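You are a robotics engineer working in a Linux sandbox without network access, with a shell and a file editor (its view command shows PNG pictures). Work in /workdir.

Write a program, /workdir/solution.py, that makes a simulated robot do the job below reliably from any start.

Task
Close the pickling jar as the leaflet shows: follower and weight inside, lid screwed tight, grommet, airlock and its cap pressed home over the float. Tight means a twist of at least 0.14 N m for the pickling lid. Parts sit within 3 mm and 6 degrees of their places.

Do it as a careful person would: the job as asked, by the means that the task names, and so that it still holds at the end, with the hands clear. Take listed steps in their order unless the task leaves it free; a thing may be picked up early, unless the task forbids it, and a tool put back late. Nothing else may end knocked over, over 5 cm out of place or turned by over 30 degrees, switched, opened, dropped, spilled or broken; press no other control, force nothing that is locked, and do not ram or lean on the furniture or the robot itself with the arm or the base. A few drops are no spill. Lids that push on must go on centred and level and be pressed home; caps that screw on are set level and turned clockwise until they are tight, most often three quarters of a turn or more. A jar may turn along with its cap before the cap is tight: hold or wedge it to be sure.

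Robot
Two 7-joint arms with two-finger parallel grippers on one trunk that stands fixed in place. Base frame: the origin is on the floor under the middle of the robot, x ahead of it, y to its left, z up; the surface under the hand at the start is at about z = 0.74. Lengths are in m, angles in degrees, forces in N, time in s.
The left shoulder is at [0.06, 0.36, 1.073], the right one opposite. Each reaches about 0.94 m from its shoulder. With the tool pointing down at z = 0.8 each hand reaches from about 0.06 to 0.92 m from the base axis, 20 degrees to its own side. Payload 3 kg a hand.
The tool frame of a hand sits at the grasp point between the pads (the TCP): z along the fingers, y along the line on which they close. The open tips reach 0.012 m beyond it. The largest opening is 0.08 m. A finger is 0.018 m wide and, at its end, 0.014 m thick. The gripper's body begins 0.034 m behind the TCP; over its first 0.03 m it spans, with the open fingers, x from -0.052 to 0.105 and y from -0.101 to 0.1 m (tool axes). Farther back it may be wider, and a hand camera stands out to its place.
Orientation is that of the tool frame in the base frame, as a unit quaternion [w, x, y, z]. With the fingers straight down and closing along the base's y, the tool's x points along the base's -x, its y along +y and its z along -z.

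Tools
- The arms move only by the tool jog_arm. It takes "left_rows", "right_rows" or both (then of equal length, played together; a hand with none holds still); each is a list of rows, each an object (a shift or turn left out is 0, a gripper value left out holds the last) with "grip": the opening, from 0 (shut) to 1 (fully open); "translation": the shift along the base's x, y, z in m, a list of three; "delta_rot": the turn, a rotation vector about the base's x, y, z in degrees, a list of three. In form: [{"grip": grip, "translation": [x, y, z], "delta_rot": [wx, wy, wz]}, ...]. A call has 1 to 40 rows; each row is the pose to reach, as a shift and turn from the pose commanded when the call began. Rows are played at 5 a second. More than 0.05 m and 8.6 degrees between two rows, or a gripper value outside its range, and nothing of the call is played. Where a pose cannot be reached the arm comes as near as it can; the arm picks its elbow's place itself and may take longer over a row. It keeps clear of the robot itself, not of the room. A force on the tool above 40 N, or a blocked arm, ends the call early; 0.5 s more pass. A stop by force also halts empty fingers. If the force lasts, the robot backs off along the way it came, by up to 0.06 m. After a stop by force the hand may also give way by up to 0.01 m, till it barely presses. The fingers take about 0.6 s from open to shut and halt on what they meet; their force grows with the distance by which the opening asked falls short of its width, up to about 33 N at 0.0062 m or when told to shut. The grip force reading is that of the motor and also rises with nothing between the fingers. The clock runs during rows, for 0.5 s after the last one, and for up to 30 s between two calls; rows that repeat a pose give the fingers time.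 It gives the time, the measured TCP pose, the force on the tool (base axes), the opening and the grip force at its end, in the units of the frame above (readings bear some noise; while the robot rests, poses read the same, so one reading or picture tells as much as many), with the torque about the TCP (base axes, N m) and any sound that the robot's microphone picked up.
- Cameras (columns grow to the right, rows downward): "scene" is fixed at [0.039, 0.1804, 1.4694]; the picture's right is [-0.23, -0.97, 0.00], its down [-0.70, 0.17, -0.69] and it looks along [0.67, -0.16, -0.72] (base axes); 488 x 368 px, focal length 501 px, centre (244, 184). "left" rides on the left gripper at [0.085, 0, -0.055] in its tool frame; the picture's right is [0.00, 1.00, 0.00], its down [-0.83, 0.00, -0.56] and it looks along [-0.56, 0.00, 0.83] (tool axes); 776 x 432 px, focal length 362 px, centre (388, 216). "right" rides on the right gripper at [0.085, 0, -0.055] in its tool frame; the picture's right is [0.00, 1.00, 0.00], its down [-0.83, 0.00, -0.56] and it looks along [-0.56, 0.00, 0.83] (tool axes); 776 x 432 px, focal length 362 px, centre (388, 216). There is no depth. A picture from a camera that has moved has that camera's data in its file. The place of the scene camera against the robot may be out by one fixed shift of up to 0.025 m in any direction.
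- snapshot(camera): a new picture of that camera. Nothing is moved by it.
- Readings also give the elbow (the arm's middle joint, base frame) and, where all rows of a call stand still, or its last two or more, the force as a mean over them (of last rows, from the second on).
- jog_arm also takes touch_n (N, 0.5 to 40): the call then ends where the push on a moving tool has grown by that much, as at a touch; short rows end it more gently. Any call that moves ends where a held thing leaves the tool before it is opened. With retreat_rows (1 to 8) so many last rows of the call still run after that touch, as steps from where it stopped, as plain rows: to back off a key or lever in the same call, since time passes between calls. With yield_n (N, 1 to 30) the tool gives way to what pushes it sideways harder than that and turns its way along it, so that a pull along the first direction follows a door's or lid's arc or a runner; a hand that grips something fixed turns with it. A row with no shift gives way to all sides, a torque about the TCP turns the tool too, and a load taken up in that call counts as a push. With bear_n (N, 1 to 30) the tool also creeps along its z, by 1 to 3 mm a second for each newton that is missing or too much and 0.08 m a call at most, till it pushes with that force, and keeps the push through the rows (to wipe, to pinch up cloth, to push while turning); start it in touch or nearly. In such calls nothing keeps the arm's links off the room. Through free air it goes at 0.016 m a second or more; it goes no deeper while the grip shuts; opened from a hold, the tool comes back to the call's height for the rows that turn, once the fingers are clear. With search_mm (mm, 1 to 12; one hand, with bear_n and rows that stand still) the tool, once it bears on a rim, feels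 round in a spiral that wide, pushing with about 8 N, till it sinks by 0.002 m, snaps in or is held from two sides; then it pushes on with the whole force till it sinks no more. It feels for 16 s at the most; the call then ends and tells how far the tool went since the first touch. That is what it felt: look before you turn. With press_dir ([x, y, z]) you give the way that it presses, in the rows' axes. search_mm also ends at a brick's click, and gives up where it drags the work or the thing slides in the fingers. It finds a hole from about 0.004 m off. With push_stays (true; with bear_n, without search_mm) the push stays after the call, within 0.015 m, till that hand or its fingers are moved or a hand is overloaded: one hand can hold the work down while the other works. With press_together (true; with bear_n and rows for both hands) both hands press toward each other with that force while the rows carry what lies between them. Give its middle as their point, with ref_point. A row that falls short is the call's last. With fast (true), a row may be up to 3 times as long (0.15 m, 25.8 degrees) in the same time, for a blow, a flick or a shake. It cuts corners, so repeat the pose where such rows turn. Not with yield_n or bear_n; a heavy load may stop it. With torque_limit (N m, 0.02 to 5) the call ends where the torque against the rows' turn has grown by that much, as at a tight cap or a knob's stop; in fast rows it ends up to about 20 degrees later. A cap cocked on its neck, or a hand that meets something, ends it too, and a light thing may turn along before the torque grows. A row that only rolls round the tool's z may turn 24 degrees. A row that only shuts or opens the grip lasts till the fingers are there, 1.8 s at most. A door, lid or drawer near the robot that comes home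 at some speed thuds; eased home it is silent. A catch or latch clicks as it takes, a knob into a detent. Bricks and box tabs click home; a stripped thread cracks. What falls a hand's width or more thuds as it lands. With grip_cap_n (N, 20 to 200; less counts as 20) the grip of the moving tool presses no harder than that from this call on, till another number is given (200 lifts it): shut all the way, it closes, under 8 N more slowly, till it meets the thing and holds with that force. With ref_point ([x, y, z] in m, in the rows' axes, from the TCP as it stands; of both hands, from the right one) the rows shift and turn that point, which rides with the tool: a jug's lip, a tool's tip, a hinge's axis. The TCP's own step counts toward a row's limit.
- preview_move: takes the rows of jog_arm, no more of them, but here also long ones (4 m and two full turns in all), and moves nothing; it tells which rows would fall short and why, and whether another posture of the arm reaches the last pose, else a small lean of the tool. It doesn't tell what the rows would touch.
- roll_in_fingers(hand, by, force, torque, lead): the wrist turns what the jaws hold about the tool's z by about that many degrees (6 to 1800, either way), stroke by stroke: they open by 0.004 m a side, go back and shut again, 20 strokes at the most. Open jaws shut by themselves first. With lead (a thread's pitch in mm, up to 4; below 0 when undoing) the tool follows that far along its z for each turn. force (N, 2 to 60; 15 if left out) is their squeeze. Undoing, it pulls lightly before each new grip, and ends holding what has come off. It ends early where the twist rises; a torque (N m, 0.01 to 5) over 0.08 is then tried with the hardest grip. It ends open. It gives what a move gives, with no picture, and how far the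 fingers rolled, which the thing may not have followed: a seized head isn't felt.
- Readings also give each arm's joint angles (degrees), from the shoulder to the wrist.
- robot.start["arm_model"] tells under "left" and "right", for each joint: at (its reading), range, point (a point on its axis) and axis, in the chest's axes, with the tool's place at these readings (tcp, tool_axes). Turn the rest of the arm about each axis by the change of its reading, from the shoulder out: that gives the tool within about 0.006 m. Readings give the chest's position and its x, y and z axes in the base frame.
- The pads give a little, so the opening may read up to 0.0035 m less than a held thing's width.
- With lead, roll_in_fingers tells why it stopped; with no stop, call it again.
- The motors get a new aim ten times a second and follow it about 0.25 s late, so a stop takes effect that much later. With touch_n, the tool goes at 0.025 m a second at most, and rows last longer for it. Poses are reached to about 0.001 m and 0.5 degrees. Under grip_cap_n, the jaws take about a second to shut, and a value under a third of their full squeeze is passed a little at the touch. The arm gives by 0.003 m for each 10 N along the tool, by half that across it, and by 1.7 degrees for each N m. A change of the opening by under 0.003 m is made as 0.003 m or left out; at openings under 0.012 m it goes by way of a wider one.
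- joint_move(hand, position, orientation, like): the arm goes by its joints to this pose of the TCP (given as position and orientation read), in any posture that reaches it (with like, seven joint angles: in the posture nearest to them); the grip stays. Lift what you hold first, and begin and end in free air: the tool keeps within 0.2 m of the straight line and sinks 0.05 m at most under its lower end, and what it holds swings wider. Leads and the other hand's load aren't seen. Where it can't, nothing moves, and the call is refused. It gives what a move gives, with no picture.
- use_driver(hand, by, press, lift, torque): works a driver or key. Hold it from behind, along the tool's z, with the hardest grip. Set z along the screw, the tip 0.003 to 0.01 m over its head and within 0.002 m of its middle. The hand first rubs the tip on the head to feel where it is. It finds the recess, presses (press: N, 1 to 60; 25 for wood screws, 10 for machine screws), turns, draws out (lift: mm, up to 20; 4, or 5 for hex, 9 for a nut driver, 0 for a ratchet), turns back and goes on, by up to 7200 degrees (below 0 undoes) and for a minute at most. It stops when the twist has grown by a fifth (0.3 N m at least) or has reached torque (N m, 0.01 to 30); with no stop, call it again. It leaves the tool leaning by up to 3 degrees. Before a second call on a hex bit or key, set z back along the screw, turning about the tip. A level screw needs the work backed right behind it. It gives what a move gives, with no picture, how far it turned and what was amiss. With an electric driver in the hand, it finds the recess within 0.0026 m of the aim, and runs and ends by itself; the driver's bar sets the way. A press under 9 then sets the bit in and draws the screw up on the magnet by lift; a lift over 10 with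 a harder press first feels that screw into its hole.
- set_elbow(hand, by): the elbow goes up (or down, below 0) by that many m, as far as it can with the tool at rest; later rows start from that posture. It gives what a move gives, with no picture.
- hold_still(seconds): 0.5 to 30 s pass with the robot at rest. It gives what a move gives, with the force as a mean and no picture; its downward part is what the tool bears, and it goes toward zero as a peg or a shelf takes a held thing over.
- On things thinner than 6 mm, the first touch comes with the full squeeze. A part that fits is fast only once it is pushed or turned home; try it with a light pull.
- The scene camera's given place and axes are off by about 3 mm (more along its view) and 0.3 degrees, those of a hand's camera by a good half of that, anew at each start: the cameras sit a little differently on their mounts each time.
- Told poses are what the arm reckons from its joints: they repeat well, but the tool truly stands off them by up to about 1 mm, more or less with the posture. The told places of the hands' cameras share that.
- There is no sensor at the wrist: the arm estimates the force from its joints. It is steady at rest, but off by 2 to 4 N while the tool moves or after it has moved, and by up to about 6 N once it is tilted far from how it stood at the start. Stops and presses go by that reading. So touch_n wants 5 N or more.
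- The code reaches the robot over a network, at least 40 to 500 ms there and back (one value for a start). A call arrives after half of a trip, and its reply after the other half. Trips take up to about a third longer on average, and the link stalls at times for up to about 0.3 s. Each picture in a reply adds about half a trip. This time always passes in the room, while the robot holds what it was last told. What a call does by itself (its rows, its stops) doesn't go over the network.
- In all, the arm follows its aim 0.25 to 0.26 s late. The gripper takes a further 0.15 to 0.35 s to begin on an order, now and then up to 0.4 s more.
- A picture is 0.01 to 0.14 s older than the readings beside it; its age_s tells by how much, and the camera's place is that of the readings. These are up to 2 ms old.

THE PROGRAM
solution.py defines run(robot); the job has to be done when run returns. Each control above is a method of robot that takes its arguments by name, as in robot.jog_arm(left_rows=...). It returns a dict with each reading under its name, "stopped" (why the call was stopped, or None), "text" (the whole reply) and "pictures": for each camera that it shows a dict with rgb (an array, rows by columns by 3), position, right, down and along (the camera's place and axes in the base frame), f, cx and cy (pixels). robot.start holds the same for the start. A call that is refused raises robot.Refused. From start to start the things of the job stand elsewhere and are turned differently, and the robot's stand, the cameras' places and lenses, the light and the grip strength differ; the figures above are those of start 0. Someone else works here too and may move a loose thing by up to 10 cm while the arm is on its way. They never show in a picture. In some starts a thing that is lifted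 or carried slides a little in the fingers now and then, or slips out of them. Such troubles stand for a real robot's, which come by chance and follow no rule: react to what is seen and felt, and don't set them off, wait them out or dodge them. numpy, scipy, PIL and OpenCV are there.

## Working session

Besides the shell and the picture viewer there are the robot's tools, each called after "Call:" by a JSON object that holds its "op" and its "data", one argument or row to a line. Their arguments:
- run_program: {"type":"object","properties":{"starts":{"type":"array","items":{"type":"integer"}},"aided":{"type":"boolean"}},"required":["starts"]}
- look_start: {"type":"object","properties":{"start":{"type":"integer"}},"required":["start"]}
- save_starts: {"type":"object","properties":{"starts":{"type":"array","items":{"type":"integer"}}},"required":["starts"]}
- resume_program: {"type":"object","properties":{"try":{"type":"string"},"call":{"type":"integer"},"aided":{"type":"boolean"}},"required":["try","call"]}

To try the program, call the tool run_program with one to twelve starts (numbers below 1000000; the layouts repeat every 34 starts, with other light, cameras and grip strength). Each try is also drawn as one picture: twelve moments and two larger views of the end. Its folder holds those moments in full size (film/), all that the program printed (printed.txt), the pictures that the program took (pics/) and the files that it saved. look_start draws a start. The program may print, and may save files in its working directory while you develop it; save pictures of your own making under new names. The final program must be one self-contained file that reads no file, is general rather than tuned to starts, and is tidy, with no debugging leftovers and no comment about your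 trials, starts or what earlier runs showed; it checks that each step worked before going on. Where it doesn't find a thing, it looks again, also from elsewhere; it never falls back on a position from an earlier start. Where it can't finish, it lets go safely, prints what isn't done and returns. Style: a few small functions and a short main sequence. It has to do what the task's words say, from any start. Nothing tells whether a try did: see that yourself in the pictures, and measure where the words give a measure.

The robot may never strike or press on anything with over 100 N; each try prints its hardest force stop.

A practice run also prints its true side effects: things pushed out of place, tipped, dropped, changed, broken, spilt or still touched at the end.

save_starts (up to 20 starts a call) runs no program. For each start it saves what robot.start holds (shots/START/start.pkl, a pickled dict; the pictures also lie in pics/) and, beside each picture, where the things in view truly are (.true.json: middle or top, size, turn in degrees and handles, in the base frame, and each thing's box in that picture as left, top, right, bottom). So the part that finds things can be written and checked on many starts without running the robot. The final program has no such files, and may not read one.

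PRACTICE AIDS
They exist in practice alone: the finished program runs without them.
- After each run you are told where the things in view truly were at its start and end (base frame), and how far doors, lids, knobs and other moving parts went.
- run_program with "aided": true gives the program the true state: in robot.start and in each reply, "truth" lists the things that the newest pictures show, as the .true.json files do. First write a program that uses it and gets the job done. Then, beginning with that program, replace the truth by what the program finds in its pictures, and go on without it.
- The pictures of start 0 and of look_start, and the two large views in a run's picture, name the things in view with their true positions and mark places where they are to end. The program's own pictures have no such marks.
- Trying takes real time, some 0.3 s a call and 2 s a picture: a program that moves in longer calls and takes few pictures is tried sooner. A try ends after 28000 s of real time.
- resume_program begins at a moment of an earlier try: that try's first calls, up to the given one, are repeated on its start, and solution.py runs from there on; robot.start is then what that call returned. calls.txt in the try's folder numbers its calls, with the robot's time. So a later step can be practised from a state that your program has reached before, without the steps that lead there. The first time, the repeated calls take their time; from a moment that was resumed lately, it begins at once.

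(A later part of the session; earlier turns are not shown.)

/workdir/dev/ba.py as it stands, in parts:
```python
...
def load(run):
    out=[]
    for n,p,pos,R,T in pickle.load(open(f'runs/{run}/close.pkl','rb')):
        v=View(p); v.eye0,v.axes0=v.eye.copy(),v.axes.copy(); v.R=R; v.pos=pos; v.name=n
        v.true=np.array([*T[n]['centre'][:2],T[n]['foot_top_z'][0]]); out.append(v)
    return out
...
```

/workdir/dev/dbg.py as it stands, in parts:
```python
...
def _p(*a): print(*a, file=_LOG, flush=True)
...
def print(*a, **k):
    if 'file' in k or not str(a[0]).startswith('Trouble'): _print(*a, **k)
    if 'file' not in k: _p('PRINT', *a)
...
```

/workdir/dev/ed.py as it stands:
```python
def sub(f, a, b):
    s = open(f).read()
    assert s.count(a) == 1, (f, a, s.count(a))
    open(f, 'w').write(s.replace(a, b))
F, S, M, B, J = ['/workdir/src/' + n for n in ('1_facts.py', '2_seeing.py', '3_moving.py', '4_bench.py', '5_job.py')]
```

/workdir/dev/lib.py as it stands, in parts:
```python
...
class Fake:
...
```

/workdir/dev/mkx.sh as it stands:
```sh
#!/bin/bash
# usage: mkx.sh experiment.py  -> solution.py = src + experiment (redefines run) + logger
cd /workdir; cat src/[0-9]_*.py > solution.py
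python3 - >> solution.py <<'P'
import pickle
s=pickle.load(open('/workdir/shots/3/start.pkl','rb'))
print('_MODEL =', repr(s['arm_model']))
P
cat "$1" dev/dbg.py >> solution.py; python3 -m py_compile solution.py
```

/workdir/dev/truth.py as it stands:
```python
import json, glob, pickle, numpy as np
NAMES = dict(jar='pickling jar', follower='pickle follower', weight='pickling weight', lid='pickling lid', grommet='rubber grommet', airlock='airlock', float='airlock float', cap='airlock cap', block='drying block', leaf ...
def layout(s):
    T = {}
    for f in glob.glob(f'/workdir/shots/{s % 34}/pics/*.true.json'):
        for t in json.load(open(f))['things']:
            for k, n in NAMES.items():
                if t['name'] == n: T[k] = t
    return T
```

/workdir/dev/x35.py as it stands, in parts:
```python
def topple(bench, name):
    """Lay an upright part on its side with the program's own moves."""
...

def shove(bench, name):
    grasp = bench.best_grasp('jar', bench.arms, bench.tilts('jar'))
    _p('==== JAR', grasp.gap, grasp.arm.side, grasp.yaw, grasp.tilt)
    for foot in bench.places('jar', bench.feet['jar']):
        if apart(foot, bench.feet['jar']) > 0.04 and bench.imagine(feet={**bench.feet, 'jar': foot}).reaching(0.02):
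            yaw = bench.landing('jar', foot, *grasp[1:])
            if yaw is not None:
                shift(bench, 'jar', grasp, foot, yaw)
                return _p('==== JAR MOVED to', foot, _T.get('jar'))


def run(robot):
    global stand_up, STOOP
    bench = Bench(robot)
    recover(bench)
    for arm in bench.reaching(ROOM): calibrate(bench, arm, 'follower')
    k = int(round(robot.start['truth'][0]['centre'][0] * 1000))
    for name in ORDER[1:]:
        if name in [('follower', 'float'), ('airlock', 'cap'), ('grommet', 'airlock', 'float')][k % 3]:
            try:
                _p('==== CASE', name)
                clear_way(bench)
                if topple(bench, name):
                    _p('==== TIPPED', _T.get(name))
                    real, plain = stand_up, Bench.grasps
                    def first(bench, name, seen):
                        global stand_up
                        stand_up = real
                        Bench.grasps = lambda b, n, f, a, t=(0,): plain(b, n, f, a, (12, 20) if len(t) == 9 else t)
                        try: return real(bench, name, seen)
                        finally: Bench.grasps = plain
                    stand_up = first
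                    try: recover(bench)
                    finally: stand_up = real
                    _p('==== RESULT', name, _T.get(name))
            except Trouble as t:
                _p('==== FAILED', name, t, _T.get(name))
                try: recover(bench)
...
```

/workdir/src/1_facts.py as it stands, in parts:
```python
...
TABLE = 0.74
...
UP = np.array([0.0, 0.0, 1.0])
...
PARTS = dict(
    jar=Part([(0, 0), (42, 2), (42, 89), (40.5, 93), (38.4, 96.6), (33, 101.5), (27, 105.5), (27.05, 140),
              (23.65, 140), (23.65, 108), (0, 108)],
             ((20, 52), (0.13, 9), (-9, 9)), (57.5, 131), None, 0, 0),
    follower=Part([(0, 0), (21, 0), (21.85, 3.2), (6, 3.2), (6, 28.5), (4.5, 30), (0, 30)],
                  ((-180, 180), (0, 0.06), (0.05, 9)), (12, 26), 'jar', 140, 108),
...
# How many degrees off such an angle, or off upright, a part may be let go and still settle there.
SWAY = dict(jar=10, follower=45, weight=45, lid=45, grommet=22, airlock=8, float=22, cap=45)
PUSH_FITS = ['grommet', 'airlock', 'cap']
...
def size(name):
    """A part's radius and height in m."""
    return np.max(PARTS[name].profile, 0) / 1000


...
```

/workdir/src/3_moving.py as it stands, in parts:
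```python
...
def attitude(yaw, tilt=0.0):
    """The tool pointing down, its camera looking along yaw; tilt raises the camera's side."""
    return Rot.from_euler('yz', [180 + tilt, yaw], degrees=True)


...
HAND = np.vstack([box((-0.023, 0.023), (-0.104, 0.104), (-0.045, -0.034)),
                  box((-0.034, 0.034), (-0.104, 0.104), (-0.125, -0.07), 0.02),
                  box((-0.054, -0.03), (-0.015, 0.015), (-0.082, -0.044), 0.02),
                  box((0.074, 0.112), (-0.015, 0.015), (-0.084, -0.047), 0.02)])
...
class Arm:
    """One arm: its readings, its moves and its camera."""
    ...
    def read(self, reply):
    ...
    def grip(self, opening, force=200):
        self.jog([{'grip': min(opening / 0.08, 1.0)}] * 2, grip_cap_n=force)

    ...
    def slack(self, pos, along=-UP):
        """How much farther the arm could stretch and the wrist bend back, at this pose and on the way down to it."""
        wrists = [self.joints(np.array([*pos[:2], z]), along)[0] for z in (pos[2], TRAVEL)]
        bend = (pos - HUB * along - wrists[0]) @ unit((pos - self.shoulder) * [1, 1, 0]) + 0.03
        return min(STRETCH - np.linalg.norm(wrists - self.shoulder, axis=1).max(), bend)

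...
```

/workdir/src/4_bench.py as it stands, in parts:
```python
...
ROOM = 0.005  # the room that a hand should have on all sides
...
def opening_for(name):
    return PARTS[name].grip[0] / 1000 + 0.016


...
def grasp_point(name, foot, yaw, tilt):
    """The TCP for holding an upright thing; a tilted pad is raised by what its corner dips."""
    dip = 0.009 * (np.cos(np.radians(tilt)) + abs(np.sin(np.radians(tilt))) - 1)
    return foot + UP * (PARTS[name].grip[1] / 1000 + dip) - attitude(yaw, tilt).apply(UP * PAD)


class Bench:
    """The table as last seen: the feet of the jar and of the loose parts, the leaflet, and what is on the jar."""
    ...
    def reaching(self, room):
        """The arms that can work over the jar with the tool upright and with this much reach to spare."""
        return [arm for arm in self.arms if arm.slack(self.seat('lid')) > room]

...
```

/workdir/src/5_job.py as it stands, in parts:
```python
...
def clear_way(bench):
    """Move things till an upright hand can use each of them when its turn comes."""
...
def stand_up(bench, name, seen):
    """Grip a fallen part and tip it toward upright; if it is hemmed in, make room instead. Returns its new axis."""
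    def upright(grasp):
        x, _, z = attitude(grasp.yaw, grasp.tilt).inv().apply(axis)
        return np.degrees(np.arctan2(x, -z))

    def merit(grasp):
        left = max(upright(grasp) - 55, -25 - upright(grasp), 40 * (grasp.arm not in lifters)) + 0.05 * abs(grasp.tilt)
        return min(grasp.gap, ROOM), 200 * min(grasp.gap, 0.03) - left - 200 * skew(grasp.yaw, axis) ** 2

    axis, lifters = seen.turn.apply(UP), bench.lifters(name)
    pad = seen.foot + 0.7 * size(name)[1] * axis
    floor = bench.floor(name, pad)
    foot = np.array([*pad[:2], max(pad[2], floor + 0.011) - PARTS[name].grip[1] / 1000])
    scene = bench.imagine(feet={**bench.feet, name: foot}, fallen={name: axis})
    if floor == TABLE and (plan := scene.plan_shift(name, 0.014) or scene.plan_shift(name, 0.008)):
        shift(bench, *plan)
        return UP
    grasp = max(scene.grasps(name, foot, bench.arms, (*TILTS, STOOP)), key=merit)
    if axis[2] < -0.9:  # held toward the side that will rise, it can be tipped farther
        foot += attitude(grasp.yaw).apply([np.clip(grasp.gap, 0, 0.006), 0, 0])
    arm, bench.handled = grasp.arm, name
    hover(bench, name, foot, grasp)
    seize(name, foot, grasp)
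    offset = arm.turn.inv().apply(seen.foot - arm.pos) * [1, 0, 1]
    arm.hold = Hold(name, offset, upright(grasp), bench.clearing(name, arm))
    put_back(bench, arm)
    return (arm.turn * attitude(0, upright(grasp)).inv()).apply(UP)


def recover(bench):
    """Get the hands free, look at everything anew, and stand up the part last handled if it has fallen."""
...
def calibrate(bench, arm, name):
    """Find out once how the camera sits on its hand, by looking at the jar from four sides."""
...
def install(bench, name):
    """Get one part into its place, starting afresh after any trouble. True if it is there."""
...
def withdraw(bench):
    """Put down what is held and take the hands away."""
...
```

```bash
cd /workdir; for f in runs/*/log.txt; do grep -B1 -m1 "is not where it was" $f | grep "match" | sed "s|^|$f |" | cut -c1-190; done; ls runs/055_start233 runs/056_start233; cat runs/055_start233/printed.txt | head -20
```

```text
runs/037_start0/log.txt      match jar x1 s12 [0.4067 0.0577 0.74  ] d [0.5 6.4 0. ] lean 0.0 clar 0.27 col 0.28 | truth err [ 19.7  -9.3 -50. ] tilt 1
runs/037_start1/log.txt      match jar x1 s12 [ 0.6242 -0.1003  0.74  ] d [-1.  2.  0.] lean 0.0 clar 0.23 col 0.08 | truth err [  8.2 -20.3 -49. ] tilt 0
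runs/037_start12/log.txt      match jar x1 s12 [0.5691 0.0374 0.74  ] d [-6.4 -0.5  0. ] lean 0.0 clar 0.22 col 0.13 | truth err [  8.1 -20.6 -49. ] tilt 0
runs/037_start13/log.txt      match jar x1 s12 [ 0.664  -0.1917  0.74  ] d [ 4.2 10.   0. ] lean 0.0 clar 0.19 col 0.12 | truth err [ 12.  -15.7 -47. ] tilt 1
runs/037_start20/log.txt      match jar x1 s12 [0.6375 0.0574 0.74  ] d [10.4  4.6  0. ] lean 0.0 clar 0.27 col 0.09 | truth err [13.5 70.4  0. ] tilt 0
runs/037_start22/log.txt      match follower x1 s12 [0.8282 0.2374 0.74  ] d [-0.5 -1.9  0. ] lean 0.0 clar 0.03 col 0.00 | truth err [ 93.2 -21.6   0. ] tilt 0
runs/037_start25/log.txt      match jar x1 s12 [0.4956 0.1646 0.74  ] d [ 1. -0.  0.] lean 0.0 clar 0.29 col 0.52 | truth err [  9.6  20.6 -49. ] tilt 1
runs/037_start29/log.txt      match jar x1 s12 [ 0.6756 -0.0963  0.74  ] d [2.1 0.1 0. ] lean 0.0 clar 0.24 col 0.52 | truth err [ 14.6  17.7 -50. ] tilt 1
runs/037_start3/log.txt      match jar x1 s12 [0.6361 0.0313 0.74  ] d [-4.5  1.7  0. ] lean 0.0 clar 0.28 col 0.58 | truth err [  6.1  20.3 -50. ] tilt 2
runs/037_start33/log.txt      match jar x1 s12 [ 0.6786 -0.0112  0.74  ] d [ 4.2 -3.2  0. ] lean 0.0 clar 0.23 col 0.52 | truth err [ 15.6  17.8 -50. ] tilt 1
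runs/037_start5/log.txt      match follower x1 s12 [ 0.4898 -0.0688  0.74  ] d [ 9.  -3.4  0. ] lean 0.0 clar 0.16 col 0.00 | truth err [-76.2  31.2   0. ] tilt 0
runs/037_start8/log.txt      match jar x1 s12 [ 0.7825 -0.1138  0.74  ] d [ 0.9 -0.9  0. ] lean 0.0 clar 0.25 col 0.09 | truth err [  9.5 -23.8 -46. ] tilt 0
runs/038_start0/log.txt      match jar x1 s12 [0.401  0.0433 0.74  ] d [-8.3 -2.7  0. ] lean 0.0 clar 0.25 col 0.20 | truth err [-9.  -1.7  0. ] tilt 0
runs/038_start20/log.txt      match jar x1 s12 [0.5945 0.0483 0.74  ] d [ 0.2 -3.3  0. ] lean 0.0 clar 0.30 col 0.20 | truth err [-0.5 -2.7  0. ] tilt 0
runs/038_start22/log.txt      match lid x1 s12 [0.788  0.1363 0.74  ] d [-7.  -8.7  0. ] lean 0.0 clar 0.09 col 0.30 | truth err [41.  15.3  0. ] tilt 0
runs/038_start29/log.txt      match weight x1 s12 [ 0.6434 -0.0136  0.74  ] d [10.4 -7.2  0. ] lean 0.0 clar 0.10 col 0.00 | truth err [25.4 69.4  0. ] tilt 0
runs/038_start33/log.txt      match jar x1 s12 [ 0.69   -0.0182  0.74  ] d [ 2.6 -1.7  0. ] lean 0.0 clar 0.33 col 0.11 | truth err [ 2.  -2.2  0. ] tilt 0
runs/038_start5/log.txt      match jar x1 s12 [ 0.5624 -0.1809  0.74  ] d [ 4.4 11.5  0. ] lean 0.0 clar 0.18 col 0.15 | truth err [-5.6 -8.9  0. ] tilt 0
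runs/038_start8/log.txt      match follower x1 s12 [0.6908 0.0725 0.74  ] d [  0.8 -12.5   0. ] lean 0.0 clar 0.15 col 0.00 | truth err [-57.2 -27.5   0. ] tilt 0
runs/039_start19/log.txt      match lid x1 s12 [ 0.7087 -0.1027  0.74  ] d [-4.1 11.4  0. ] lean 0.0 clar 0.11 col 0.01 | truth err [53.7 26.3  0. ] tilt 0
runs/039_start2/log.txt      match jar+lid x1 s12 [0.5659 0.0525 0.74  ] d [0.6 0.1 0. ] lean 0.0 clar 0.35 col 0.22 | truth err [-0.1  0.5  0. ] tilt 0
runs/039_start21/log.txt      match lid x1 s12 [0.691  0.0243 0.74  ] d [-10.2  11.8   0. ] lean 0.0 clar 0.05 col 0.01 | truth err [ 41.  -42.7   0. ] tilt 0
runs/039_start28/log.txt      match follower x1 s12 [ 0.7549 -0.0459  0.74  ] d [-10.1   4.1   0. ] lean 0.0 clar 0.09 col 0.00 | truth err [-97.1 -28.9   0. ] tilt 0
runs/039_start4/log.txt      match follower x1 s12 [0.7948 0.0215 0.74  ] d [-7.5  4.9  0. ] lean 0.0 clar 0.11 col 0.00 | truth err [58.8 -7.5  0. ] tilt 0
runs/040_start11/log.txt      match weight x1 s12 [ 0.7488 -0.0271  0.74  ] d [-1.2 -7.1  0. ] lean 0.0 clar 0.11 col 0.00 | truth err [-60.2 -53.1   0. ] tilt 0
runs/040_start32/log.txt      match follower x1 s12 [0.7808 0.1263 0.74  ] d [ 2.3 -9.9  0. ] lean 0.0 clar 0.06 col 0.00 | truth err [76.8 35.3  0. ] tilt 0
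runs/040_start33/log.txt      match grommet x1 s12 [ 0.7873 -0.1137  0.74  ] d [ 7.3 -3.7  0. ] lean 0.0 clar 0.13 col 0.00 | truth err [-24.7  -9.7   0. ] tilt 180
runs/042_start12/log.txt      match jar+lid@133 x1 s12 [0.575  0.0527 0.74  ] d [-1.4 12.7  0. ] lean 0.0 clar 0.19 col 0.12 | truth err [ -2.  -10.3   0. ] tilt 0
runs/042_start29/log.txt      match lid x1 s12 [0.7384 0.0383 0.74  ] d [-6.8 -0.5  0. ] lean 0.0 clar 0.10 col 0.00 | truth err [35.4 47.3  0. ] tilt 0
runs/042_start3/log.txt      match lid x1 s12 [0.8448 0.0556 0.74  ] d [ 1.1 -7.9  0. ] lean 0.0 clar 0.10 col 0.00 | truth err [ 49.8 -54.4   0. ] tilt 0
runs/042_start31/log.txt      match weight x1 s12 [ 0.5379 -0.1475  0.74  ] d [ 7.4 10.   0. ] lean 0.0 clar 0.09 col 0.00 | truth err [-61.1  58.5   0. ] tilt 0
runs/048_start7/log.txt      match grommet x1 s12 [0.3989 0.0872 0.74  ] d [ 9.2 11.9  0. ] lean 0.0 clar 0.15 col 0.00 | truth err [ 44.9 -40.8  -1. ] tilt 54
runs/049_start108/log.txt      match lid x1 s12 [ 0.5151 -0.1682  0.74  ] d [-13.1  -1.6   0. ] lean 0.0 clar 0.13 col 0.29
runs/049_start126/log.txt      match jar+lid@133 x1 s12 [ 0.6381 -0.0867  0.74  ] d [-11.7   3.8   0. ] lean 0.0 clar 0.15 col 0.14
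runs/049_start127/log.txt      match jar+follower@114 x1 s12 [0.4853 0.1522 0.74  ] d [-11.5 -12.2   0. ] lean 0.0 clar 0.09 col 0.21
runs/049_start130/log.txt      match lid x1 s12 [0.6328 0.1652 0.74  ] d [-11.7   5.8   0. ] lean 0.0 clar 0.05 col 0.00
runs/049_start134/log.txt      match lid x1 s12 [0.8297 0.0364 0.74  ] d [ 3.6 -6.3  0. ] lean 0.0 clar 0.11 col 0.00
runs/053_start146/log.txt      match weight x1 s12 [ 0.6258 -0.1428  0.74  ] d [-8.3  8.6  0. ] lean 0.0 clar 0.11 col 0.00
runs/053_start163/log.txt      match weight x1 s12 [0.5387 0.0718 0.74  ] d [-6.  -8.6  0. ] lean 0.0 clar 0.07 col 0.00
runs/054_start152/log.txt      match follower x1 s12 [ 0.7911 -0.1467  0.74  ] d [10.4  2.7  0. ] lean 0.0 clar 0.03 col 0.00
runs/054_start154/log.txt      match follower x1 s12 [0.7612 0.0315 0.74  ] d [11.2  6.5  0. ] lean 0.0 clar 0.14 col 0.00
runs/057_start16/log.txt      match follower x1 s12 [ 0.798  -0.1595  0.74  ] d [ 13.  -12.3   0. ] lean 0.0 clar 0.06 col 0.00 | truth err [-20.   38.5   0. ] tilt 0
runs/057_start29/log.txt      match lid x1 s12 [0.7376 0.009  0.74  ] d [ 2.6 -1.   0. ] lean 0.0 clar 0.10 col 0.02 | truth err [-32.4  50.    0. ] tilt 0
runs/058_start8/log.txt      match follower x1 s12 [0.8605 0.0772 0.74  ] d [  2.  -11.7   0. ] lean 0.0 clar 0.10 col 0.00 | truth err [-62.5 -40.8   0. ] tilt 0
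runs/055_start233:
calls.txt
film
film.png
pics
printed.txt
solution.py

runs/056_start233:
calls.txt
film
film.png
log.txt
pics
printed.txt
solution.py
Trouble with the follower: the left hand did not get to its place
Trouble with the follower: the left hand did not get to its place
Trouble with the follower: the left hand did not get to its place
Trouble with the follower: the follower is not where it was
Trouble with the follower: no hand can get at the follower
Trouble with the follower: no hand can get at the follower
Trouble with the follower: no hand can get at the follower
Trouble with the follower: no hand can get at the follower
Trouble with the follower: no hand can get at the follower
Trouble with the follower: no hand can get at the follower
Not done: follower, weight, lid, grommet, airlock, float, cap
```

```bash
cd /workdir; cat dev/ik.py | head -70; grep -nE "^!!|REFUSED|match (follower|weight|lid|cap|float|grommet) x4" runs/056_start233/log.txt | cut -c1-220 | head -30
```

```text
from lib import *
from scipy.optimize import least_squares
s=pickle.load(open('/workdir/shots/3/start.pkl','rb')); m=s['arm_model']['left']
at=np.array(m['at']); P=np.array(m['point']); A=np.array(m['axis']); rng=np.array(m['range']); chest=np.array(s['chest position'])
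R0=Rot.from_quat(np.roll(s['left_orientation'],-1)); tcp=np.array(m['tcp'])
def fk(q):
    p=tcp.copy(); R=R0
    for i in range(6,-1,-1):
        r=Rot.from_rotvec(A[i]/np.linalg.norm(A[i])*np.radians(q[i]-at[i])); p=P[i]+r.apply(p-P[i]); R=r*R
    return p+chest,R
def ik(pos,turn,q0):
    def f(q):
        p,R=fk(q); return np.r_[(p-pos)*1000,(R*turn.inv()).as_rotvec(degrees=True),0.01*q[2],0.001*(q-q0)]
    r=least_squares(f,np.clip(q0,rng[:,0]+6,rng[:,1]-6),bounds=(rng[:,0]+5,rng[:,1]-5)); return r.x,np.abs(r.fun[:6]).max()
if __name__=='__main__':
    arm=Arm(Fake(3),'left'); print(arm.rolls, arm.sense, arm.pan)
    for tilt in (62,-25):
      for z in (0.77,1.03):
        for rad in (0.4,0.55,0.7):
            out=[]
            for roll in (-180,-135,-90,-45,0,45,90):
                pos=arm.shoulder*[1,1,0]+[rad,0,z]
                q,e=ik(pos,attitude(roll,tilt),np.array([0,20,0,100,0,70,arm.sense*roll]))
                out.append(('ok ' if e<0.5 else 'NO ')+'%4d %4d %4d %4d'%tuple(q[[2,4,5,6]]))
            print(tilt,z,rad,' | '.join(out))
16:     match float x4 s12 [ 0.6895 -0.2328  0.74  ] d [-0.5  3.2  0. ] lean 0.0 clar 0.77 col 0.43
17:     match cap x4 s12 [0.5891 0.0824 0.74  ] d [1.1 0.4 0. ] lean 0.0 clar 1.63 col 0.87
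18:     match grommet x4 s12 [ 0.7894 -0.1613  0.74  ] d [ 0.4 -0.3  0. ] lean 0.0 clar 0.83 col 0.39
19:     match lid x4 s12 [0.7423 0.0399 0.74  ] d [ 4.3 -0.1  0. ] lean 0.0 clar 0.97 col 0.82
20:     match weight x4 s12 [ 0.631  -0.0052  0.74  ] d [ 1.  -0.2  0. ] lean 0.0 clar 1.10 col 0.69
26:     match follower x4 s12 [ 0.8435 -0.0251  0.74  ] d [0.5 0.9 0. ] lean 0.0 clar 1.05 col 0.79
79:REFUSED joint_move {'hand': 'left', 'position': [0.465, -0.004, 1.137], 'orientation': [-0.292, -0.418, 0.848, -0.144], 'like': [41.933, 0.0, 0.0, 110.0, 0.0, 70.0, 94.358]} it found no way there; nothing moved
82:!! TROUBLE set_down the left hand did not get to its place
85:REFUSED joint_move {'hand': 'left', 'position': [0.4, 0.02, 1.2], 'orientation': [-0.086, 0.13, 0.988, 0.011], 'like': [45.0, 0.0, 0.0, 110.0, 0.0, 70.0, 30.0]} it found no way there; nothing moved
95:     match float x4 s12 [ 0.6886 -0.2338  0.74  ] d [-1.4  2.2  0. ] lean 0.0 clar 0.69 col 0.42
96:     match cap x4 s12 [0.5887 0.0823 0.74  ] d [0.7 0.3 0. ] lean 0.0 clar 1.60 col 0.88
97:     match grommet x4 s12 [ 0.7896 -0.161   0.74  ] d [0.6 0.  0. ] lean 0.0 clar 0.81 col 0.39
98:     match lid x4 s12 [0.7428 0.0403 0.74  ] d [1.8 0.3 0. ] lean 0.0 clar 0.90 col 0.78
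99:     match weight x4 s12 [ 0.6313 -0.005   0.74  ] d [1.3 0.  0. ] lean 0.0 clar 1.09 col 0.70
132:     match float x4 s12 [ 0.6891 -0.2336  0.74  ] d [-0.9  2.4  0. ] lean 0.0 clar 0.72 col 0.42
133:     match cap x4 s12 [0.5887 0.0821 0.74  ] d [0.7 0.1 0. ] lean 0.0 clar 1.57 col 0.87
134:     match grommet x4 s12 [ 0.7893 -0.1614  0.74  ] d [ 0.3 -0.4  0. ] lean 0.0 clar 0.82 col 0.39
135:     match lid x4 s12 [0.7421 0.0397 0.74  ] d [ 4.1 -0.3  0. ] lean 0.0 clar 0.96 col 0.83
136:     match weight x4 s12 [ 0.6314 -0.0048  0.74  ] d [1.4 0.2 0. ] lean 0.0 clar 1.07 col 0.69
142:     match follower x4 s12 [ 0.8438 -0.0251  0.74  ] d [0.8 0.9 0. ] lean 0.0 clar 0.98 col 0.79
```

```bash
cd /workdir/dev; cat > reach2.py <<'P'
from lib import *
arm=Arm(Fake(3),'left'); print(arm.shoulder)
for name in ('follower','weight','lid','grommet','cap','float'):
  out=[]
  for tilt in (0,12,20,25,30,38,45,52,-12,-20,-25,-30,-38,-45,-52):
    best=0
    for roll in (0,180):
        for r in np.arange(0.7,0.95,0.001):
            foot=arm.shoulder*[1,1,0]+[r,0,TABLE]
            pos=grasp_point(name,foot,roll,tilt); t=attitude(roll,tilt)
            if arm.slack(pos,t.apply(UP))>0 and (pos+t.apply(HAND))[:,2].min()>TABLE+0.003: best=max(best,r)
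    out.append(f'{tilt}:{best:.3f}')
  print(name,*out)
print(arm.rolls)
P
python3 reach2.py; python3 - <<'P'
import json,glob,numpy as np
for k in range(34):
    fs=glob.glob(f'/workdir/shots/{k}/**/*.true.json',recursive=True); T={}
    for f in fs:
        d=json.load(open(f)); d=d if isinstance(d,list) else d.get('things',d)
        for t in d: T[t['name']]=t['centre'] if 'centre' in t else t.get('middle')
    far=sorted(((min(np.hypot(c[0]-.06,c[1]-s*.36) for s in (1,-1)),n) for n,c in T.items() if 'leaflet' not in n),reverse=True)[:3]
    print(k,[(round(a,3),n) for a,n in far])
P
```

```text
[0.059972 0.359988 1.0729  ]
follower 0:0.785 12:0.832 20:0.858 25:0.869 30:0.879 38:0.889 45:0.894 52:0.894 -12:0.832 -20:0.858 -25:0.869 -30:0.879 -38:0.000 -45:0.000 -52:0.000
weight 0:0.785 12:0.832 20:0.856 25:0.867 30:0.876 38:0.887 45:0.891 52:0.890 -12:0.832 -20:0.856 -25:0.867 -30:0.876 -38:0.000 -45:0.000 -52:0.000
lid 0:0.785 12:0.832 20:0.855 25:0.866 30:0.875 38:0.885 45:0.889 52:0.000 -12:0.832 -20:0.855 -25:0.866 -30:0.875 -38:0.000 -45:0.000 -52:0.000
grommet 0:0.785 12:0.832 20:0.856 25:0.867 30:0.876 38:0.887 45:0.891 52:0.890 -12:0.832 -20:0.856 -25:0.867 -30:0.876 -38:0.000 -45:0.000 -52:0.000
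cap 0:0.785 12:0.832 20:0.855 25:0.866 30:0.875 38:0.885 45:0.889 52:0.000 -12:0.832 -20:0.855 -25:0.866 -30:0.000 -38:0.000 -45:0.000 -52:0.000
float 0:0.785 12:0.832 20:0.858 25:0.870 30:0.879 38:0.890 45:0.895 52:0.895 -12:0.832 -20:0.858 -25:0.870 -30:0.879 -38:0.000 -45:0.000 -52:0.000
[-189.   99.]
0 [(np.float64(0.862), 'pickle follower'), (np.float64(0.733), 'rubber grommet'), (np.float64(0.671), 'pickling weight')]
1 [(np.float64(0.805), 'pickling lid'), (np.float64(0.734), 'pickling weight'), (np.float64(0.715), 'pickle follower')]
2 [(np.float64(0.796), 'pickling weight'), (np.float64(0.752), 'rubber grommet'), (np.float64(0.672), 'pickling lid')]
3 [(np.float64(0.837), 'pickling lid'), (np.float64(0.683), 'rubber grommet'), (np.float64(0.668), 'pickling jar')]
4 [(np.float64(0.819), 'pickle follower'), (np.float64(0.733), 'airlock float'), (np.float64(0.617), 'pickling lid')]
5 [(np.float64(0.688), 'pickling weight'), (np.float64(0.611), 'rubber grommet'), (np.float64(0.588), 'airlock float')]
6 [(np.float64(0.744), 'pickling weight'), (np.float64(0.659), 'pickle follower'), (np.float64(0.635), 'airlock float')]
7 [(np.float64(0.73), 'pickling weight'), (np.float64(0.706), 'pickling lid'), (np.float64(0.593), 'airlock float')]
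8 [(np.float64(0.842), 'pickle follower'), (np.float64(0.808), 'pickling jar'), (np.float64(0.733), 'pickling lid')]
9 [(np.float64(0.811), 'pickling weight'), (np.float64(0.703), 'pickling lid'), (np.float64(0.66), 'pickle follower')]
10 [(np.float64(0.828), 'pickle follower'), (np.float64(0.762), 'pickling jar'), (np.float64(0.704), 'pickling lid')]
11 [(np.float64(0.8), 'pickling weight'), (np.float64(0.705), 'pickle follower'), (np.float64(0.579), 'pickling jar')]
12 [(np.float64(0.772), 'pickle follower'), (np.float64(0.73), 'pickling lid'), (np.float64(0.671), 'pickling weight')]
13 [(np.float64(0.867), 'pickle follower'), (np.float64(0.761), 'pickling weight'), (np.float64(0.736), 'rubber grommet')]
14 [(np.float64(0.769), 'airlock float'), (np.float64(0.736), 'pickle follower'), (np.float64(0.698), 'pickling weight')]
15 [(np.float64(0.774), 'pickling lid'), (np.float64(0.762), 'pickling weight'), (np.float64(0.683), 'pickling jar')]
16 [(np.float64(0.768), 'pickling weight'), (np.float64(0.753), 'pickle follower'), (np.float64(0.615), 'rubber grommet')]
17 [(np.float64(0.724), 'pickle follower'), (np.float64(0.696), 'pickling lid'), (np.float64(0.604), 'rubber grommet')]
18 [(np.float64(0.814), 'pickle follower'), (np.float64(0.728), 'pickling weight'), (np.float64(0.691), 'airlock float')]
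19 [(np.float64(0.743), 'pickle follower'), (np.float64(0.699), 'pickling lid'), (np.float64(0.646), 'pickling weight')]
20 [(np.float64(0.863), 'pickling weight'), (np.float64(0.781), 'pickling lid'), (np.float64(0.645), 'pickling jar')]
21 [(np.float64(0.73), 'pickling lid'), (np.float64(0.685), 'pickling jar'), (np.float64(0.516), 'airlock')]
22 [(np.float64(0.815), 'pickling lid'), (np.float64(0.782), 'pickle follower'), (np.float64(0.746), 'pickling jar')]
23 [(np.float64(0.701), 'pickling lid'), (np.float64(0.692), 'pickling jar'), (np.float64(0.578), 'pickle follower')]
24 [(np.float64(0.783), 'airlock float'), (np.float64(0.744), 'pickling weight'), (np.float64(0.652), 'pickle follower')]
25 [(np.float64(0.791), 'pickle follower'), (np.float64(0.764), 'pickling lid'), (np.float64(0.694), 'pickling weight')]
26 [(np.float64(0.721), 'pickling lid'), (np.float64(0.664), 'airlock float'), (np.float64(0.604), 'pickle follower')]
27 [(np.float64(0.832), 'pickling lid'), (np.float64(0.713), 'pickle follower'), (np.float64(0.686), 'airlock cap')]
28 [(np.float64(0.828), 'pickle follower'), (np.float64(0.714), 'pickling jar'), (np.float64(0.618), 'pickling lid')]
29 [(np.float64(0.854), 'pickle follower'), (np.float64(0.757), 'rubber grommet'), (np.float64(0.756), 'pickling lid')]
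30 [(np.float64(0.843), 'pickling weight'), (np.float64(0.7), 'pickling jar'), (np.float64(0.619), 'pickling lid')]
31 [(np.float64(0.8), 'pickle follower'), (np.float64(0.785), 'pickling lid'), (np.float64(0.661), 'rubber grommet')]
32 [(np.float64(0.828), 'pickling lid'), (np.float64(0.75), 'pickle follower'), (np.float64(0.711), 'pickling weight')]
33 [(np.float64(0.816), 'pickling weight'), (np.float64(0.739), 'rubber grommet'), (np.float64(0.708), 'pickling jar')]
```

```bash
cd /workdir; grep -h -B2 ">> stand_up" runs/*/log.txt | grep -E "fallen|stand_up" | paste - - | awk '{n=$NF; s=$0; sub(/\].*/,"",s); k=split(s,a," "); print n, a[k]}' | awk '{printf "%s %.0f\n",$1,atan2(sqrt(1-$2*$2),$2)*57.3}' | sort | uniq -c
```

```text
     22 -0.54] 123
     18 -1.] 180
      7 0.59] 54
      2 0.] 90
     17 1.] 0
     40 ] 90
      9 cap 180
     10 cap 90
      6 float 90
      6 grommet 0
      1 grommet 180
      1 grommet 54
      3 grommet 90
     10 lid 180
      5 lid 90
```

```bash
cd /workdir; python3 - <<'P'
import glob,re,collections,numpy as np
C=collections.defaultdict(list)
for f in sorted(glob.glob('runs/*/log.txt')):
    L=open(f).read().split('\n'); lean=None
    for i,l in enumerate(L):
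        if l.startswith('     fallen'):
            v=re.findall(r'-?\d+\.?\d*',l); 
            lean=round(np.degrees(np.arccos(np.clip(float(v[2]),-1,1)))/3)*3 if len(v)==3 else None
        if l.startswith('>> stand_up'):
            res='ok'
            for m in L[i+1:i+60]:
                if m.startswith('!!'): res='T'; break
                if 'leaflet' in m: break
            C[l.split()[2],lean].append(f[5:8]+res)
for k in sorted(C,key=str): print(k,collections.Counter(C[k]))
P
```

```text
('airlock', 90) Counter({'058ok': 6, '057ok': 4, '057T': 1})
('cap', 0) Counter({'052ok': 3, '050ok': 1})
('cap', 180) Counter({'048ok': 9, '058ok': 2, '048T': 1, '050ok': 1, '052T': 1, '052ok': 1})
('cap', 90) Counter({'048ok': 8, '048T': 3, '052ok': 2, '058ok': 1})
('cap', None) Counter({'048ok': 3, '048T': 1})
('float', 0) Counter({'052ok': 1})
('float', 180) Counter({'052ok': 1, '054T': 1, '054ok': 1})
('float', 90) Counter({'058ok': 4, '048ok': 3, '052ok': 2, '054T': 2, '054ok': 2, '057T': 1, '057ok': 1})
('float', None) Counter({'048T': 2, '048ok': 2})
('follower', 123) Counter({'058T': 22})
('grommet', 0) Counter({'045T': 6, '052ok': 2})
('grommet', 180) Counter({'052ok': 2, '047ok': 1})
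('grommet', 54) Counter({'052ok': 2, '053ok': 2, '048ok': 1, '048T': 1, '057ok': 1, '058ok': 1})
('grommet', 90) Counter({'052ok': 4, '043ok': 2, '048T': 1, '057T': 1, '058ok': 1})
('lid', 0) Counter({'052T': 3, '052ok': 3, '050ok': 2, '050T': 2})
('lid', 180) Counter({'044ok': 4, '048ok': 4, '052ok': 4, '044T': 1, '048T': 1, '050T': 1, '050ok': 1, '052T': 1})
('lid', 90) Counter({'052ok': 5, '048ok': 1})
('lid', None) Counter({'051T': 6, '048T': 2, '048ok': 2})
('weight', 0) Counter({'048ok': 1})
('weight', 90) Counter({'048ok': 1})
```

```bash
cd /workdir; cat dev/plan.py; cd dev; (time python3 plan.py > /tmp/plan_before.txt) 2>&1 | grep real; tail -40 /tmp/plan_before.txt | cut -c1-260
```

```text
from lib import *
def make(s):
    T=layout(s); b=Bench(Fake(s))
    b.feet={n:resting(n,T[n]['centre']) for n in ORDER}
    b.block=resting('block',T['airlock']['centre'])
    a=np.radians(T['leaflet']['yaw']+270); f=np.array([np.cos(a),np.sin(a)])
    b.leaflet=(np.array(T['leaflet']['centre'][:2])+0.096*f,f)
    xs=[p[0] for p in b.feet.values()]; ys=[p[1] for p in b.feet.values()]
    b.inland=np.minimum(GRID[...,0]-(min(xs)-0.05),(max(ys)+0.05)-GRID[...,1])
    return b
def sim(b, disturb=None):
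    out=[]; ok=True
    for k,name in enumerate(ORDER[1:]):
        if disturb and disturb[0]==k: out.append(disturb[1](b))
        for _ in range(8):
            plan=next(filter(None,(b.plan_shift(n,r) for n in ORDER if n in b.feet for r in (0.014,0.008))),None)
            if not plan: break
            n,g,foot,yaw=plan
            out.append(f'<{n} {apart(foot,b.feet[n])*1000:.0f}mm {g.arm.side[0]} t{g.tilt} g{g.gap*1000:.0f} dy{yaw-g.yaw:.0f}>')
            b.feet[n]=foot; b.arm=g.arm
        try: g=b.best_grasp(name,b.builders())
        except Trouble: out.append('NO BUILDER'); return False,out
        g.arm.calibrated=True; b.arm=g.arm
        out.append(f'{name[:3]} {g.arm.side[0]}{g.gap*1000:.0f}'+('!!' if g.gap<0 else '!' if g.gap<ROOM else ''))
        ok&=g.gap>0
        del b.feet[name]; b.stack.append(name)
    return ok,out
if __name__=='__main__':
    for s in map(int,sys.argv[1:]):
        t=time.time(); ok,out=sim(make(s)); print(s,'ok ' if ok else 'BAD',f'{time.time()-t:.0f}s',' '.join(out),flush=True)
real	0m0.512s
```

```bash
cd /workdir/dev; (time python3 plan.py $(seq 0 33) > /tmp/plan_before.txt) 2>&1 | grep real; cd ..; PYTHONPATH=dev python3 - <<'P'
from ed import *
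sub(B, """    return PARTS[name].grip[0] / 1000 + 0.016
""", """    return min(2 * size(name)[0] + 0.016, 0.08)
""")
sub(J, """    pad = seen.foot + 0.7 * size(name)[1] * axis
""", """    pad = seen.foot + axis * size(name)[1] * (0.85 if name == 'follower' else 0.7)  # its disc overhangs its stem
""")
sub(F, "follower=45, weight", "follower=55, weight")
P
cd dev; (time python3 plan.py $(seq 0 33) > /tmp/plan_after.txt) 2>&1 | grep real; diff <(cut -d' ' -f1,2,4- /tmp/plan_before.txt | sed 's/ [0-9]*s / /') <(cut -d' ' -f1,2,4- /tmp/plan_after.txt| sed 's/ [0-9]*s / /') | cut -c1-250; grep -c ok /tmp/plan_after.txt
```

```text
real	4m18.532s
real	4m14.482s
2c2
< 1 ok <lid 57mm l t-12 g22 dy-49> fol l22 wei r22 lid r16 gro r17 air r28 flo r42 cap r26
---
> 1 ok <lid 57mm l t-12 g22 dy-49> fol l20 wei r22 lid r16 gro r17 air r28 flo r42 cap r26
4c4
< 3 ok <lid 66mm l t-20 g10 dy-45> <float 19mm l t30 g17 dy-1> fol l45 wei l37 lid l15 gro l13 air l28 flo r16 cap r26
---
> 3 ok <lid 66mm l t-20 g10 dy-45> <float 19mm l t30 g17 dy-1> fol l43 wei l37 lid l15 gro l13 air l28 flo r16 cap r26
6,7c6,7
< 5 ok fol l27 wei r39 lid r49 gro r16 air r28 flo r46 cap r38
< 6 ok fol l52 wei r36 lid r19 gro r18 air r28 flo r30 cap r41
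---
> 5 ok fol l18 wei r39 lid r49 gro r16 air r28 flo r46 cap r38
> 6 ok fol l52 wei r36 lid r15 gro r18 air r28 flo r30 cap r41
11,12c11,12
< 10 ok <follower 124mm l t-20 g29 dy1> fol r16 wei r24 lid r12 gro r36 air r28 flo r37 cap r13
< 11 ok <weight 31mm l t-12 g28 dy7> <float 38mm l t30 g16 dy-245> fol l32 wei r16 lid r17 gro l20 air l14 flo l14 cap l34
---
> 10 ok <follower 124mm l t-20 g29 dy-8> fol r15 wei r24 lid r12 gro r36 air r28 flo r37 cap r13
> 11 ok <weight 31mm l t-12 g28 dy7> <float 38mm l t30 g16 dy-245> fol l39 wei r16 lid r17 gro l20 air l14 flo l14 cap l34
16c16
< 15 ok fol l42 wei l6 lid l12 gro l20 air l25 flo l56 cap l48
---
> 15 ok fol l39 wei l6 lid l12 gro l20 air l25 flo l56 cap l48
20,23c20,23
< 19 ok fol l29 wei l40 lid r23 gro r17 air r28 flo r59 cap r44
< 20 ok <jar 46mm l t0 g109 dy-1> <weight 93mm l t30 g12 dy99> fol l34 wei l15 lid l5 gro l44 air l9 flo l15 cap l33
< 21 ok fol l18 wei l37 lid l17 gro l42 air l28 flo l66 cap l48
< 22 ok <follower 22mm l t-12 g31 dy-0> <lid 51mm l t-12 g17 dy-55> fol l25 wei l38 lid l18 gro l23 air l28 flo l8 cap l34
---
> 19 ok fol l19 wei l40 lid r23 gro r17 air r28 flo r59 cap r44
> 20 ok <jar 46mm l t0 g107 dy-1> <weight 93mm l t30 g12 dy99> fol l29 wei l15 lid l5 gro l44 air l9 flo l15 cap l33
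> 21 ok fol l15 wei l37 lid l17 gro l42 air l28 flo l66 cap l48
> 22 ok <follower 22mm l t-12 g17 dy-0> <lid 51mm l t-12 g17 dy-55> fol l16 wei l38 lid l18 gro l23 air l28 flo l8 cap l34
30,31c30,31
< 29 ok <follower 189mm l t38 g13 dy-0> <lid 30mm l t0 g16 dy-56> fol r16 wei r32 lid r16 gro r13 air r28 flo r7 cap r41
< 30 ok <weight 91mm l t-20 g12 dy-21> fol r29 wei r16 lid r41 gro r20 air r28 flo r66 cap r21
---
> 29 ok <follower 189mm l t38 g13 dy45> <lid 30mm l t0 g16 dy-56> fol r17 wei r32 lid r16 gro r13 air r28 flo r7 cap r41
> 30 ok <weight 91mm l t-20 g12 dy-21> fol r25 wei r16 lid r41 gro r20 air r28 flo r66 cap r21
33c33
< 32 ok fol l36 <lid 62mm l t-20 g10 dy-34> wei r16 lid l15 gro r36 air r28 flo r17 cap r37
---
> 32 ok fol l31 <lid 62mm l t-20 g10 dy-34> wei r16 lid l15 gro r36 air r28 flo r17 cap r37
34
```

```bash
cd /workdir; grep -n "0.85 if\|2 \* size(name)\[0\]\|follower=55" src/*.py; python3 - <<'P'
s=open('dev/x35.py').read()
head=s[:s.index('def shove')]
open('dev/x36.py','w').write(head+'''def run(robot):
    bench = Bench(robot)
    recover(bench)
    for arm in bench.reaching(ROOM): calibrate(bench, arm, 'follower')
    for name in ['follower', 'weight']:
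        try:
            _p('==== CASE', name)
            clear_way(bench)
            if topple(bench, name):
                _p('==== TIPPED', _T.get(name))
                recover(bench)
                _p('==== RESULT', name, _T.get(name))
        except Trouble as t:
            _p('==== FAILED', name, t, _T.get(name))
            break
        if not install(bench, name): break
    withdraw(bench)
    print('done', bench.stack)
''')
P
dev/mkx.sh dev/x36.py
```

```text
src/1_facts.py:46:SWAY = dict(jar=10, follower=55, weight=45, lid=45, grommet=22, airlock=8, float=22, cap=45)
src/4_bench.py:15:    return min(2 * size(name)[0] + 0.016, 0.08)
src/5_job.py:162:    pad = seen.foot + axis * size(name)[1] * (0.85 if name == 'follower' else 0.7)  # its disc overhangs its stem
```

Call:
{"op": "run_program", "data": {
  "starts": [12,17,5,26],
  "aided": true
}}

```text
start 12: the program ran to its end; ended at 1213 s after 447 calls; force stops 0; side effects: none; picture: runs/059_start12/film.png
truly, at the start (base frame, m): pickling jar middle [0.576, 0.038, 0.81], turned -23.0 degrees; pickle follower middle [0.794, 0.122, 0.755], turned 36.0 degrees; pickling weight middle [0.696, 0.145, 0.749], turned -87.0 degrees; airlock float middle [0.394, 0.039, 0.755], turned -43.0 degrees; pickling lid middle [0.735, -0.082, 0.751], turned -18.0 degrees; rubber grommet middle [0.406, -0.111, 0.749], turned -19.0 degrees; airlock middle [0.407, -0.043, 0.777], turned -169.0 degrees; airlock cap middle [0.522, 0.193, 0.746], turned 36.0 degrees; pickling jar leaflet middle [0.649, -0.271, 0.873], turned -171.0 degrees; drying block middle [0.407, -0.043, 0.75], turned -169.0 degrees
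truly, at the end (base frame, m): pickling jar middle [0.576, 0.038, 0.81], turned -23.0 degrees; pickle follower middle [0.575, 0.038, 0.863], turned 52.0 degrees; pickling weight middle [0.574, 0.038, 0.861], turned -161.0 degrees; airlock float middle [0.394, 0.039, 0.755], turned -43.0 degrees; pickling lid middle [0.735, -0.082, 0.751], turned -18.0 degrees; rubber grommet middle [0.406, -0.111, 0.749], turned -19.0 degrees; airlock middle [0.407, -0.043, 0.777], turned -169.0 degrees; airlock cap middle [0.522, 0.193, 0.746], turned 36.0 degrees
done ['jar', 'follower', 'weight']

start 17: the program ran to its end; ended at 927 s after 388 calls; force stops 0; side effects: none; picture: runs/059_start17/film.png
truly, at the start (base frame, m): pickling jar middle [0.594, 0.122, 0.81], turned -79.0 degrees; pickle follower middle [0.706, -0.033, 0.755], turned 163.0 degrees; pickling weight middle [0.476, -0.122, 0.749], turned -44.0 degrees; airlock float middle [0.45, -0.031, 0.755], turned -16.0 degrees; pickling lid middle [0.714, 0.122, 0.751], turned -141.0 degrees; rubber grommet middle [0.605, -0.1, 0.749], turned -70.0 degrees; airlock middle [0.364, -0.091, 0.777], turned -144.0 degrees; airlock cap middle [0.447, 0.117, 0.746], turned -124.0 degrees; pickling jar leaflet middle [0.557, -0.294, 0.873], turned -179.0 degrees; drying block middle [0.364, -0.091, 0.75], turned -144.0 degrees
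truly, at the end (base frame, m): pickling jar middle [0.594, 0.122, 0.81], turned -79.0 degrees; pickle follower middle [0.594, 0.123, 0.863], turned 82.0 degrees; pickling weight middle [0.595, 0.123, 0.861], turned 88.0 degrees; airlock float middle [0.45, -0.031, 0.755], turned -16.0 degrees; pickling lid middle [0.714, 0.122, 0.751], turned -141.0 degrees; rubber grommet middle [0.605, -0.1, 0.749], turned -70.0 degrees; airlock middle [0.364, -0.091, 0.777], turned -144.0 degrees; airlock cap middle [0.447, 0.117, 0.746], turned -124.0 degrees
done ['jar', 'follower', 'weight']

start 5: the program ran to its end; ended at 962 s after 393 calls; force stops 0; side effects: none; picture: runs/059_start5/film.png
truly, at the start (base frame, m): pickling jar middle [0.555, -0.202, 0.81], turned -120.0 degrees; pickle follower middle [0.482, -0.065, 0.755], turned -101.0 degrees; pickling weight middle [0.725, -0.183, 0.749], turned -85.0 degrees; airlock float middle [0.542, -0.023, 0.755], turned -121.0 degrees; pickling lid middle [0.379, 0.049, 0.751], turned 121.0 degrees; rubber grommet middle [0.61, -0.095, 0.749], turned -141.0 degrees; airlock middle [0.432, -0.183, 0.777], turned 156.0 degrees; airlock cap middle [0.299, -0.122, 0.746], turned 63.0 degrees; pickling jar leaflet middle [0.513, -0.435, 0.873], turned -178.0 degrees; drying block middle [0.432, -0.183, 0.75], turned 156.0 degrees
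truly, at the end (base frame, m): pickling jar middle [0.555, -0.202, 0.81], turned -120.0 degrees; pickle follower middle [0.554, -0.202, 0.863], turned -88.0 degrees; pickling weight middle [0.553, -0.202, 0.861], turned -144.0 degrees; airlock float middle [0.542, -0.023, 0.755], turned -121.0 degrees; pickling lid middle [0.379, 0.049, 0.751], turned 121.0 degrees; rubber grommet middle [0.61, -0.095, 0.749], turned -141.0 degrees; airlock middle [0.432, -0.183, 0.777], turned 156.0 degrees; airlock cap middle [0.299, -0.122, 0.746], turned 63.0 degrees
done ['jar', 'follower', 'weight']

start 26: the program ran to its end; ended at 916 s after 385 calls; force stops 0; side effects: none; picture: runs/059_start26/film.png
truly, at the start (base frame, m): pickling jar middle [0.336, 0.144, 0.81], turned -30.0 degrees; pickle follower middle [0.624, -0.144, 0.755], turned 110.0 degrees; pickling weight middle [0.559, -0.027, 0.749], turned -18.0 degrees; airlock float middle [0.642, 0.041, 0.755], turned 47.0 degrees; pickling lid middle [0.73, -0.094, 0.751], turned 91.0 degrees; rubber grommet middle [0.577, 0.147, 0.749], turned -24.0 degrees; airlock middle [0.368, -0.091, 0.777], turned -159.0 degrees; airlock cap middle [0.371, 0.04, 0.746], turned 103.0 degrees; pickling jar leaflet middle [0.58, -0.304, 0.873], turned -180.0 degrees; drying block middle [0.368, -0.091, 0.75], turned -159.0 degrees
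truly, at the end (base frame, m): pickling jar middle [0.336, 0.144, 0.81], turned -30.0 degrees; pickle follower middle [0.337, 0.143, 0.863], turned -125.0 degrees; pickling weight middle [0.337, 0.142, 0.861], turned -99.0 degrees; airlock float middle [0.642, 0.041, 0.755], turned 47.0 degrees; pickling lid middle [0.73, -0.094, 0.751], turned 91.0 degrees; rubber grommet middle [0.577, 0.147, 0.749], turned -24.0 degrees; airlock middle [0.368, -0.091, 0.777], turned -159.0 degrees; airlock cap middle [0.371, 0.04, 0.746], turned 103.0 degrees
done ['jar', 'follower', 'weight']
```

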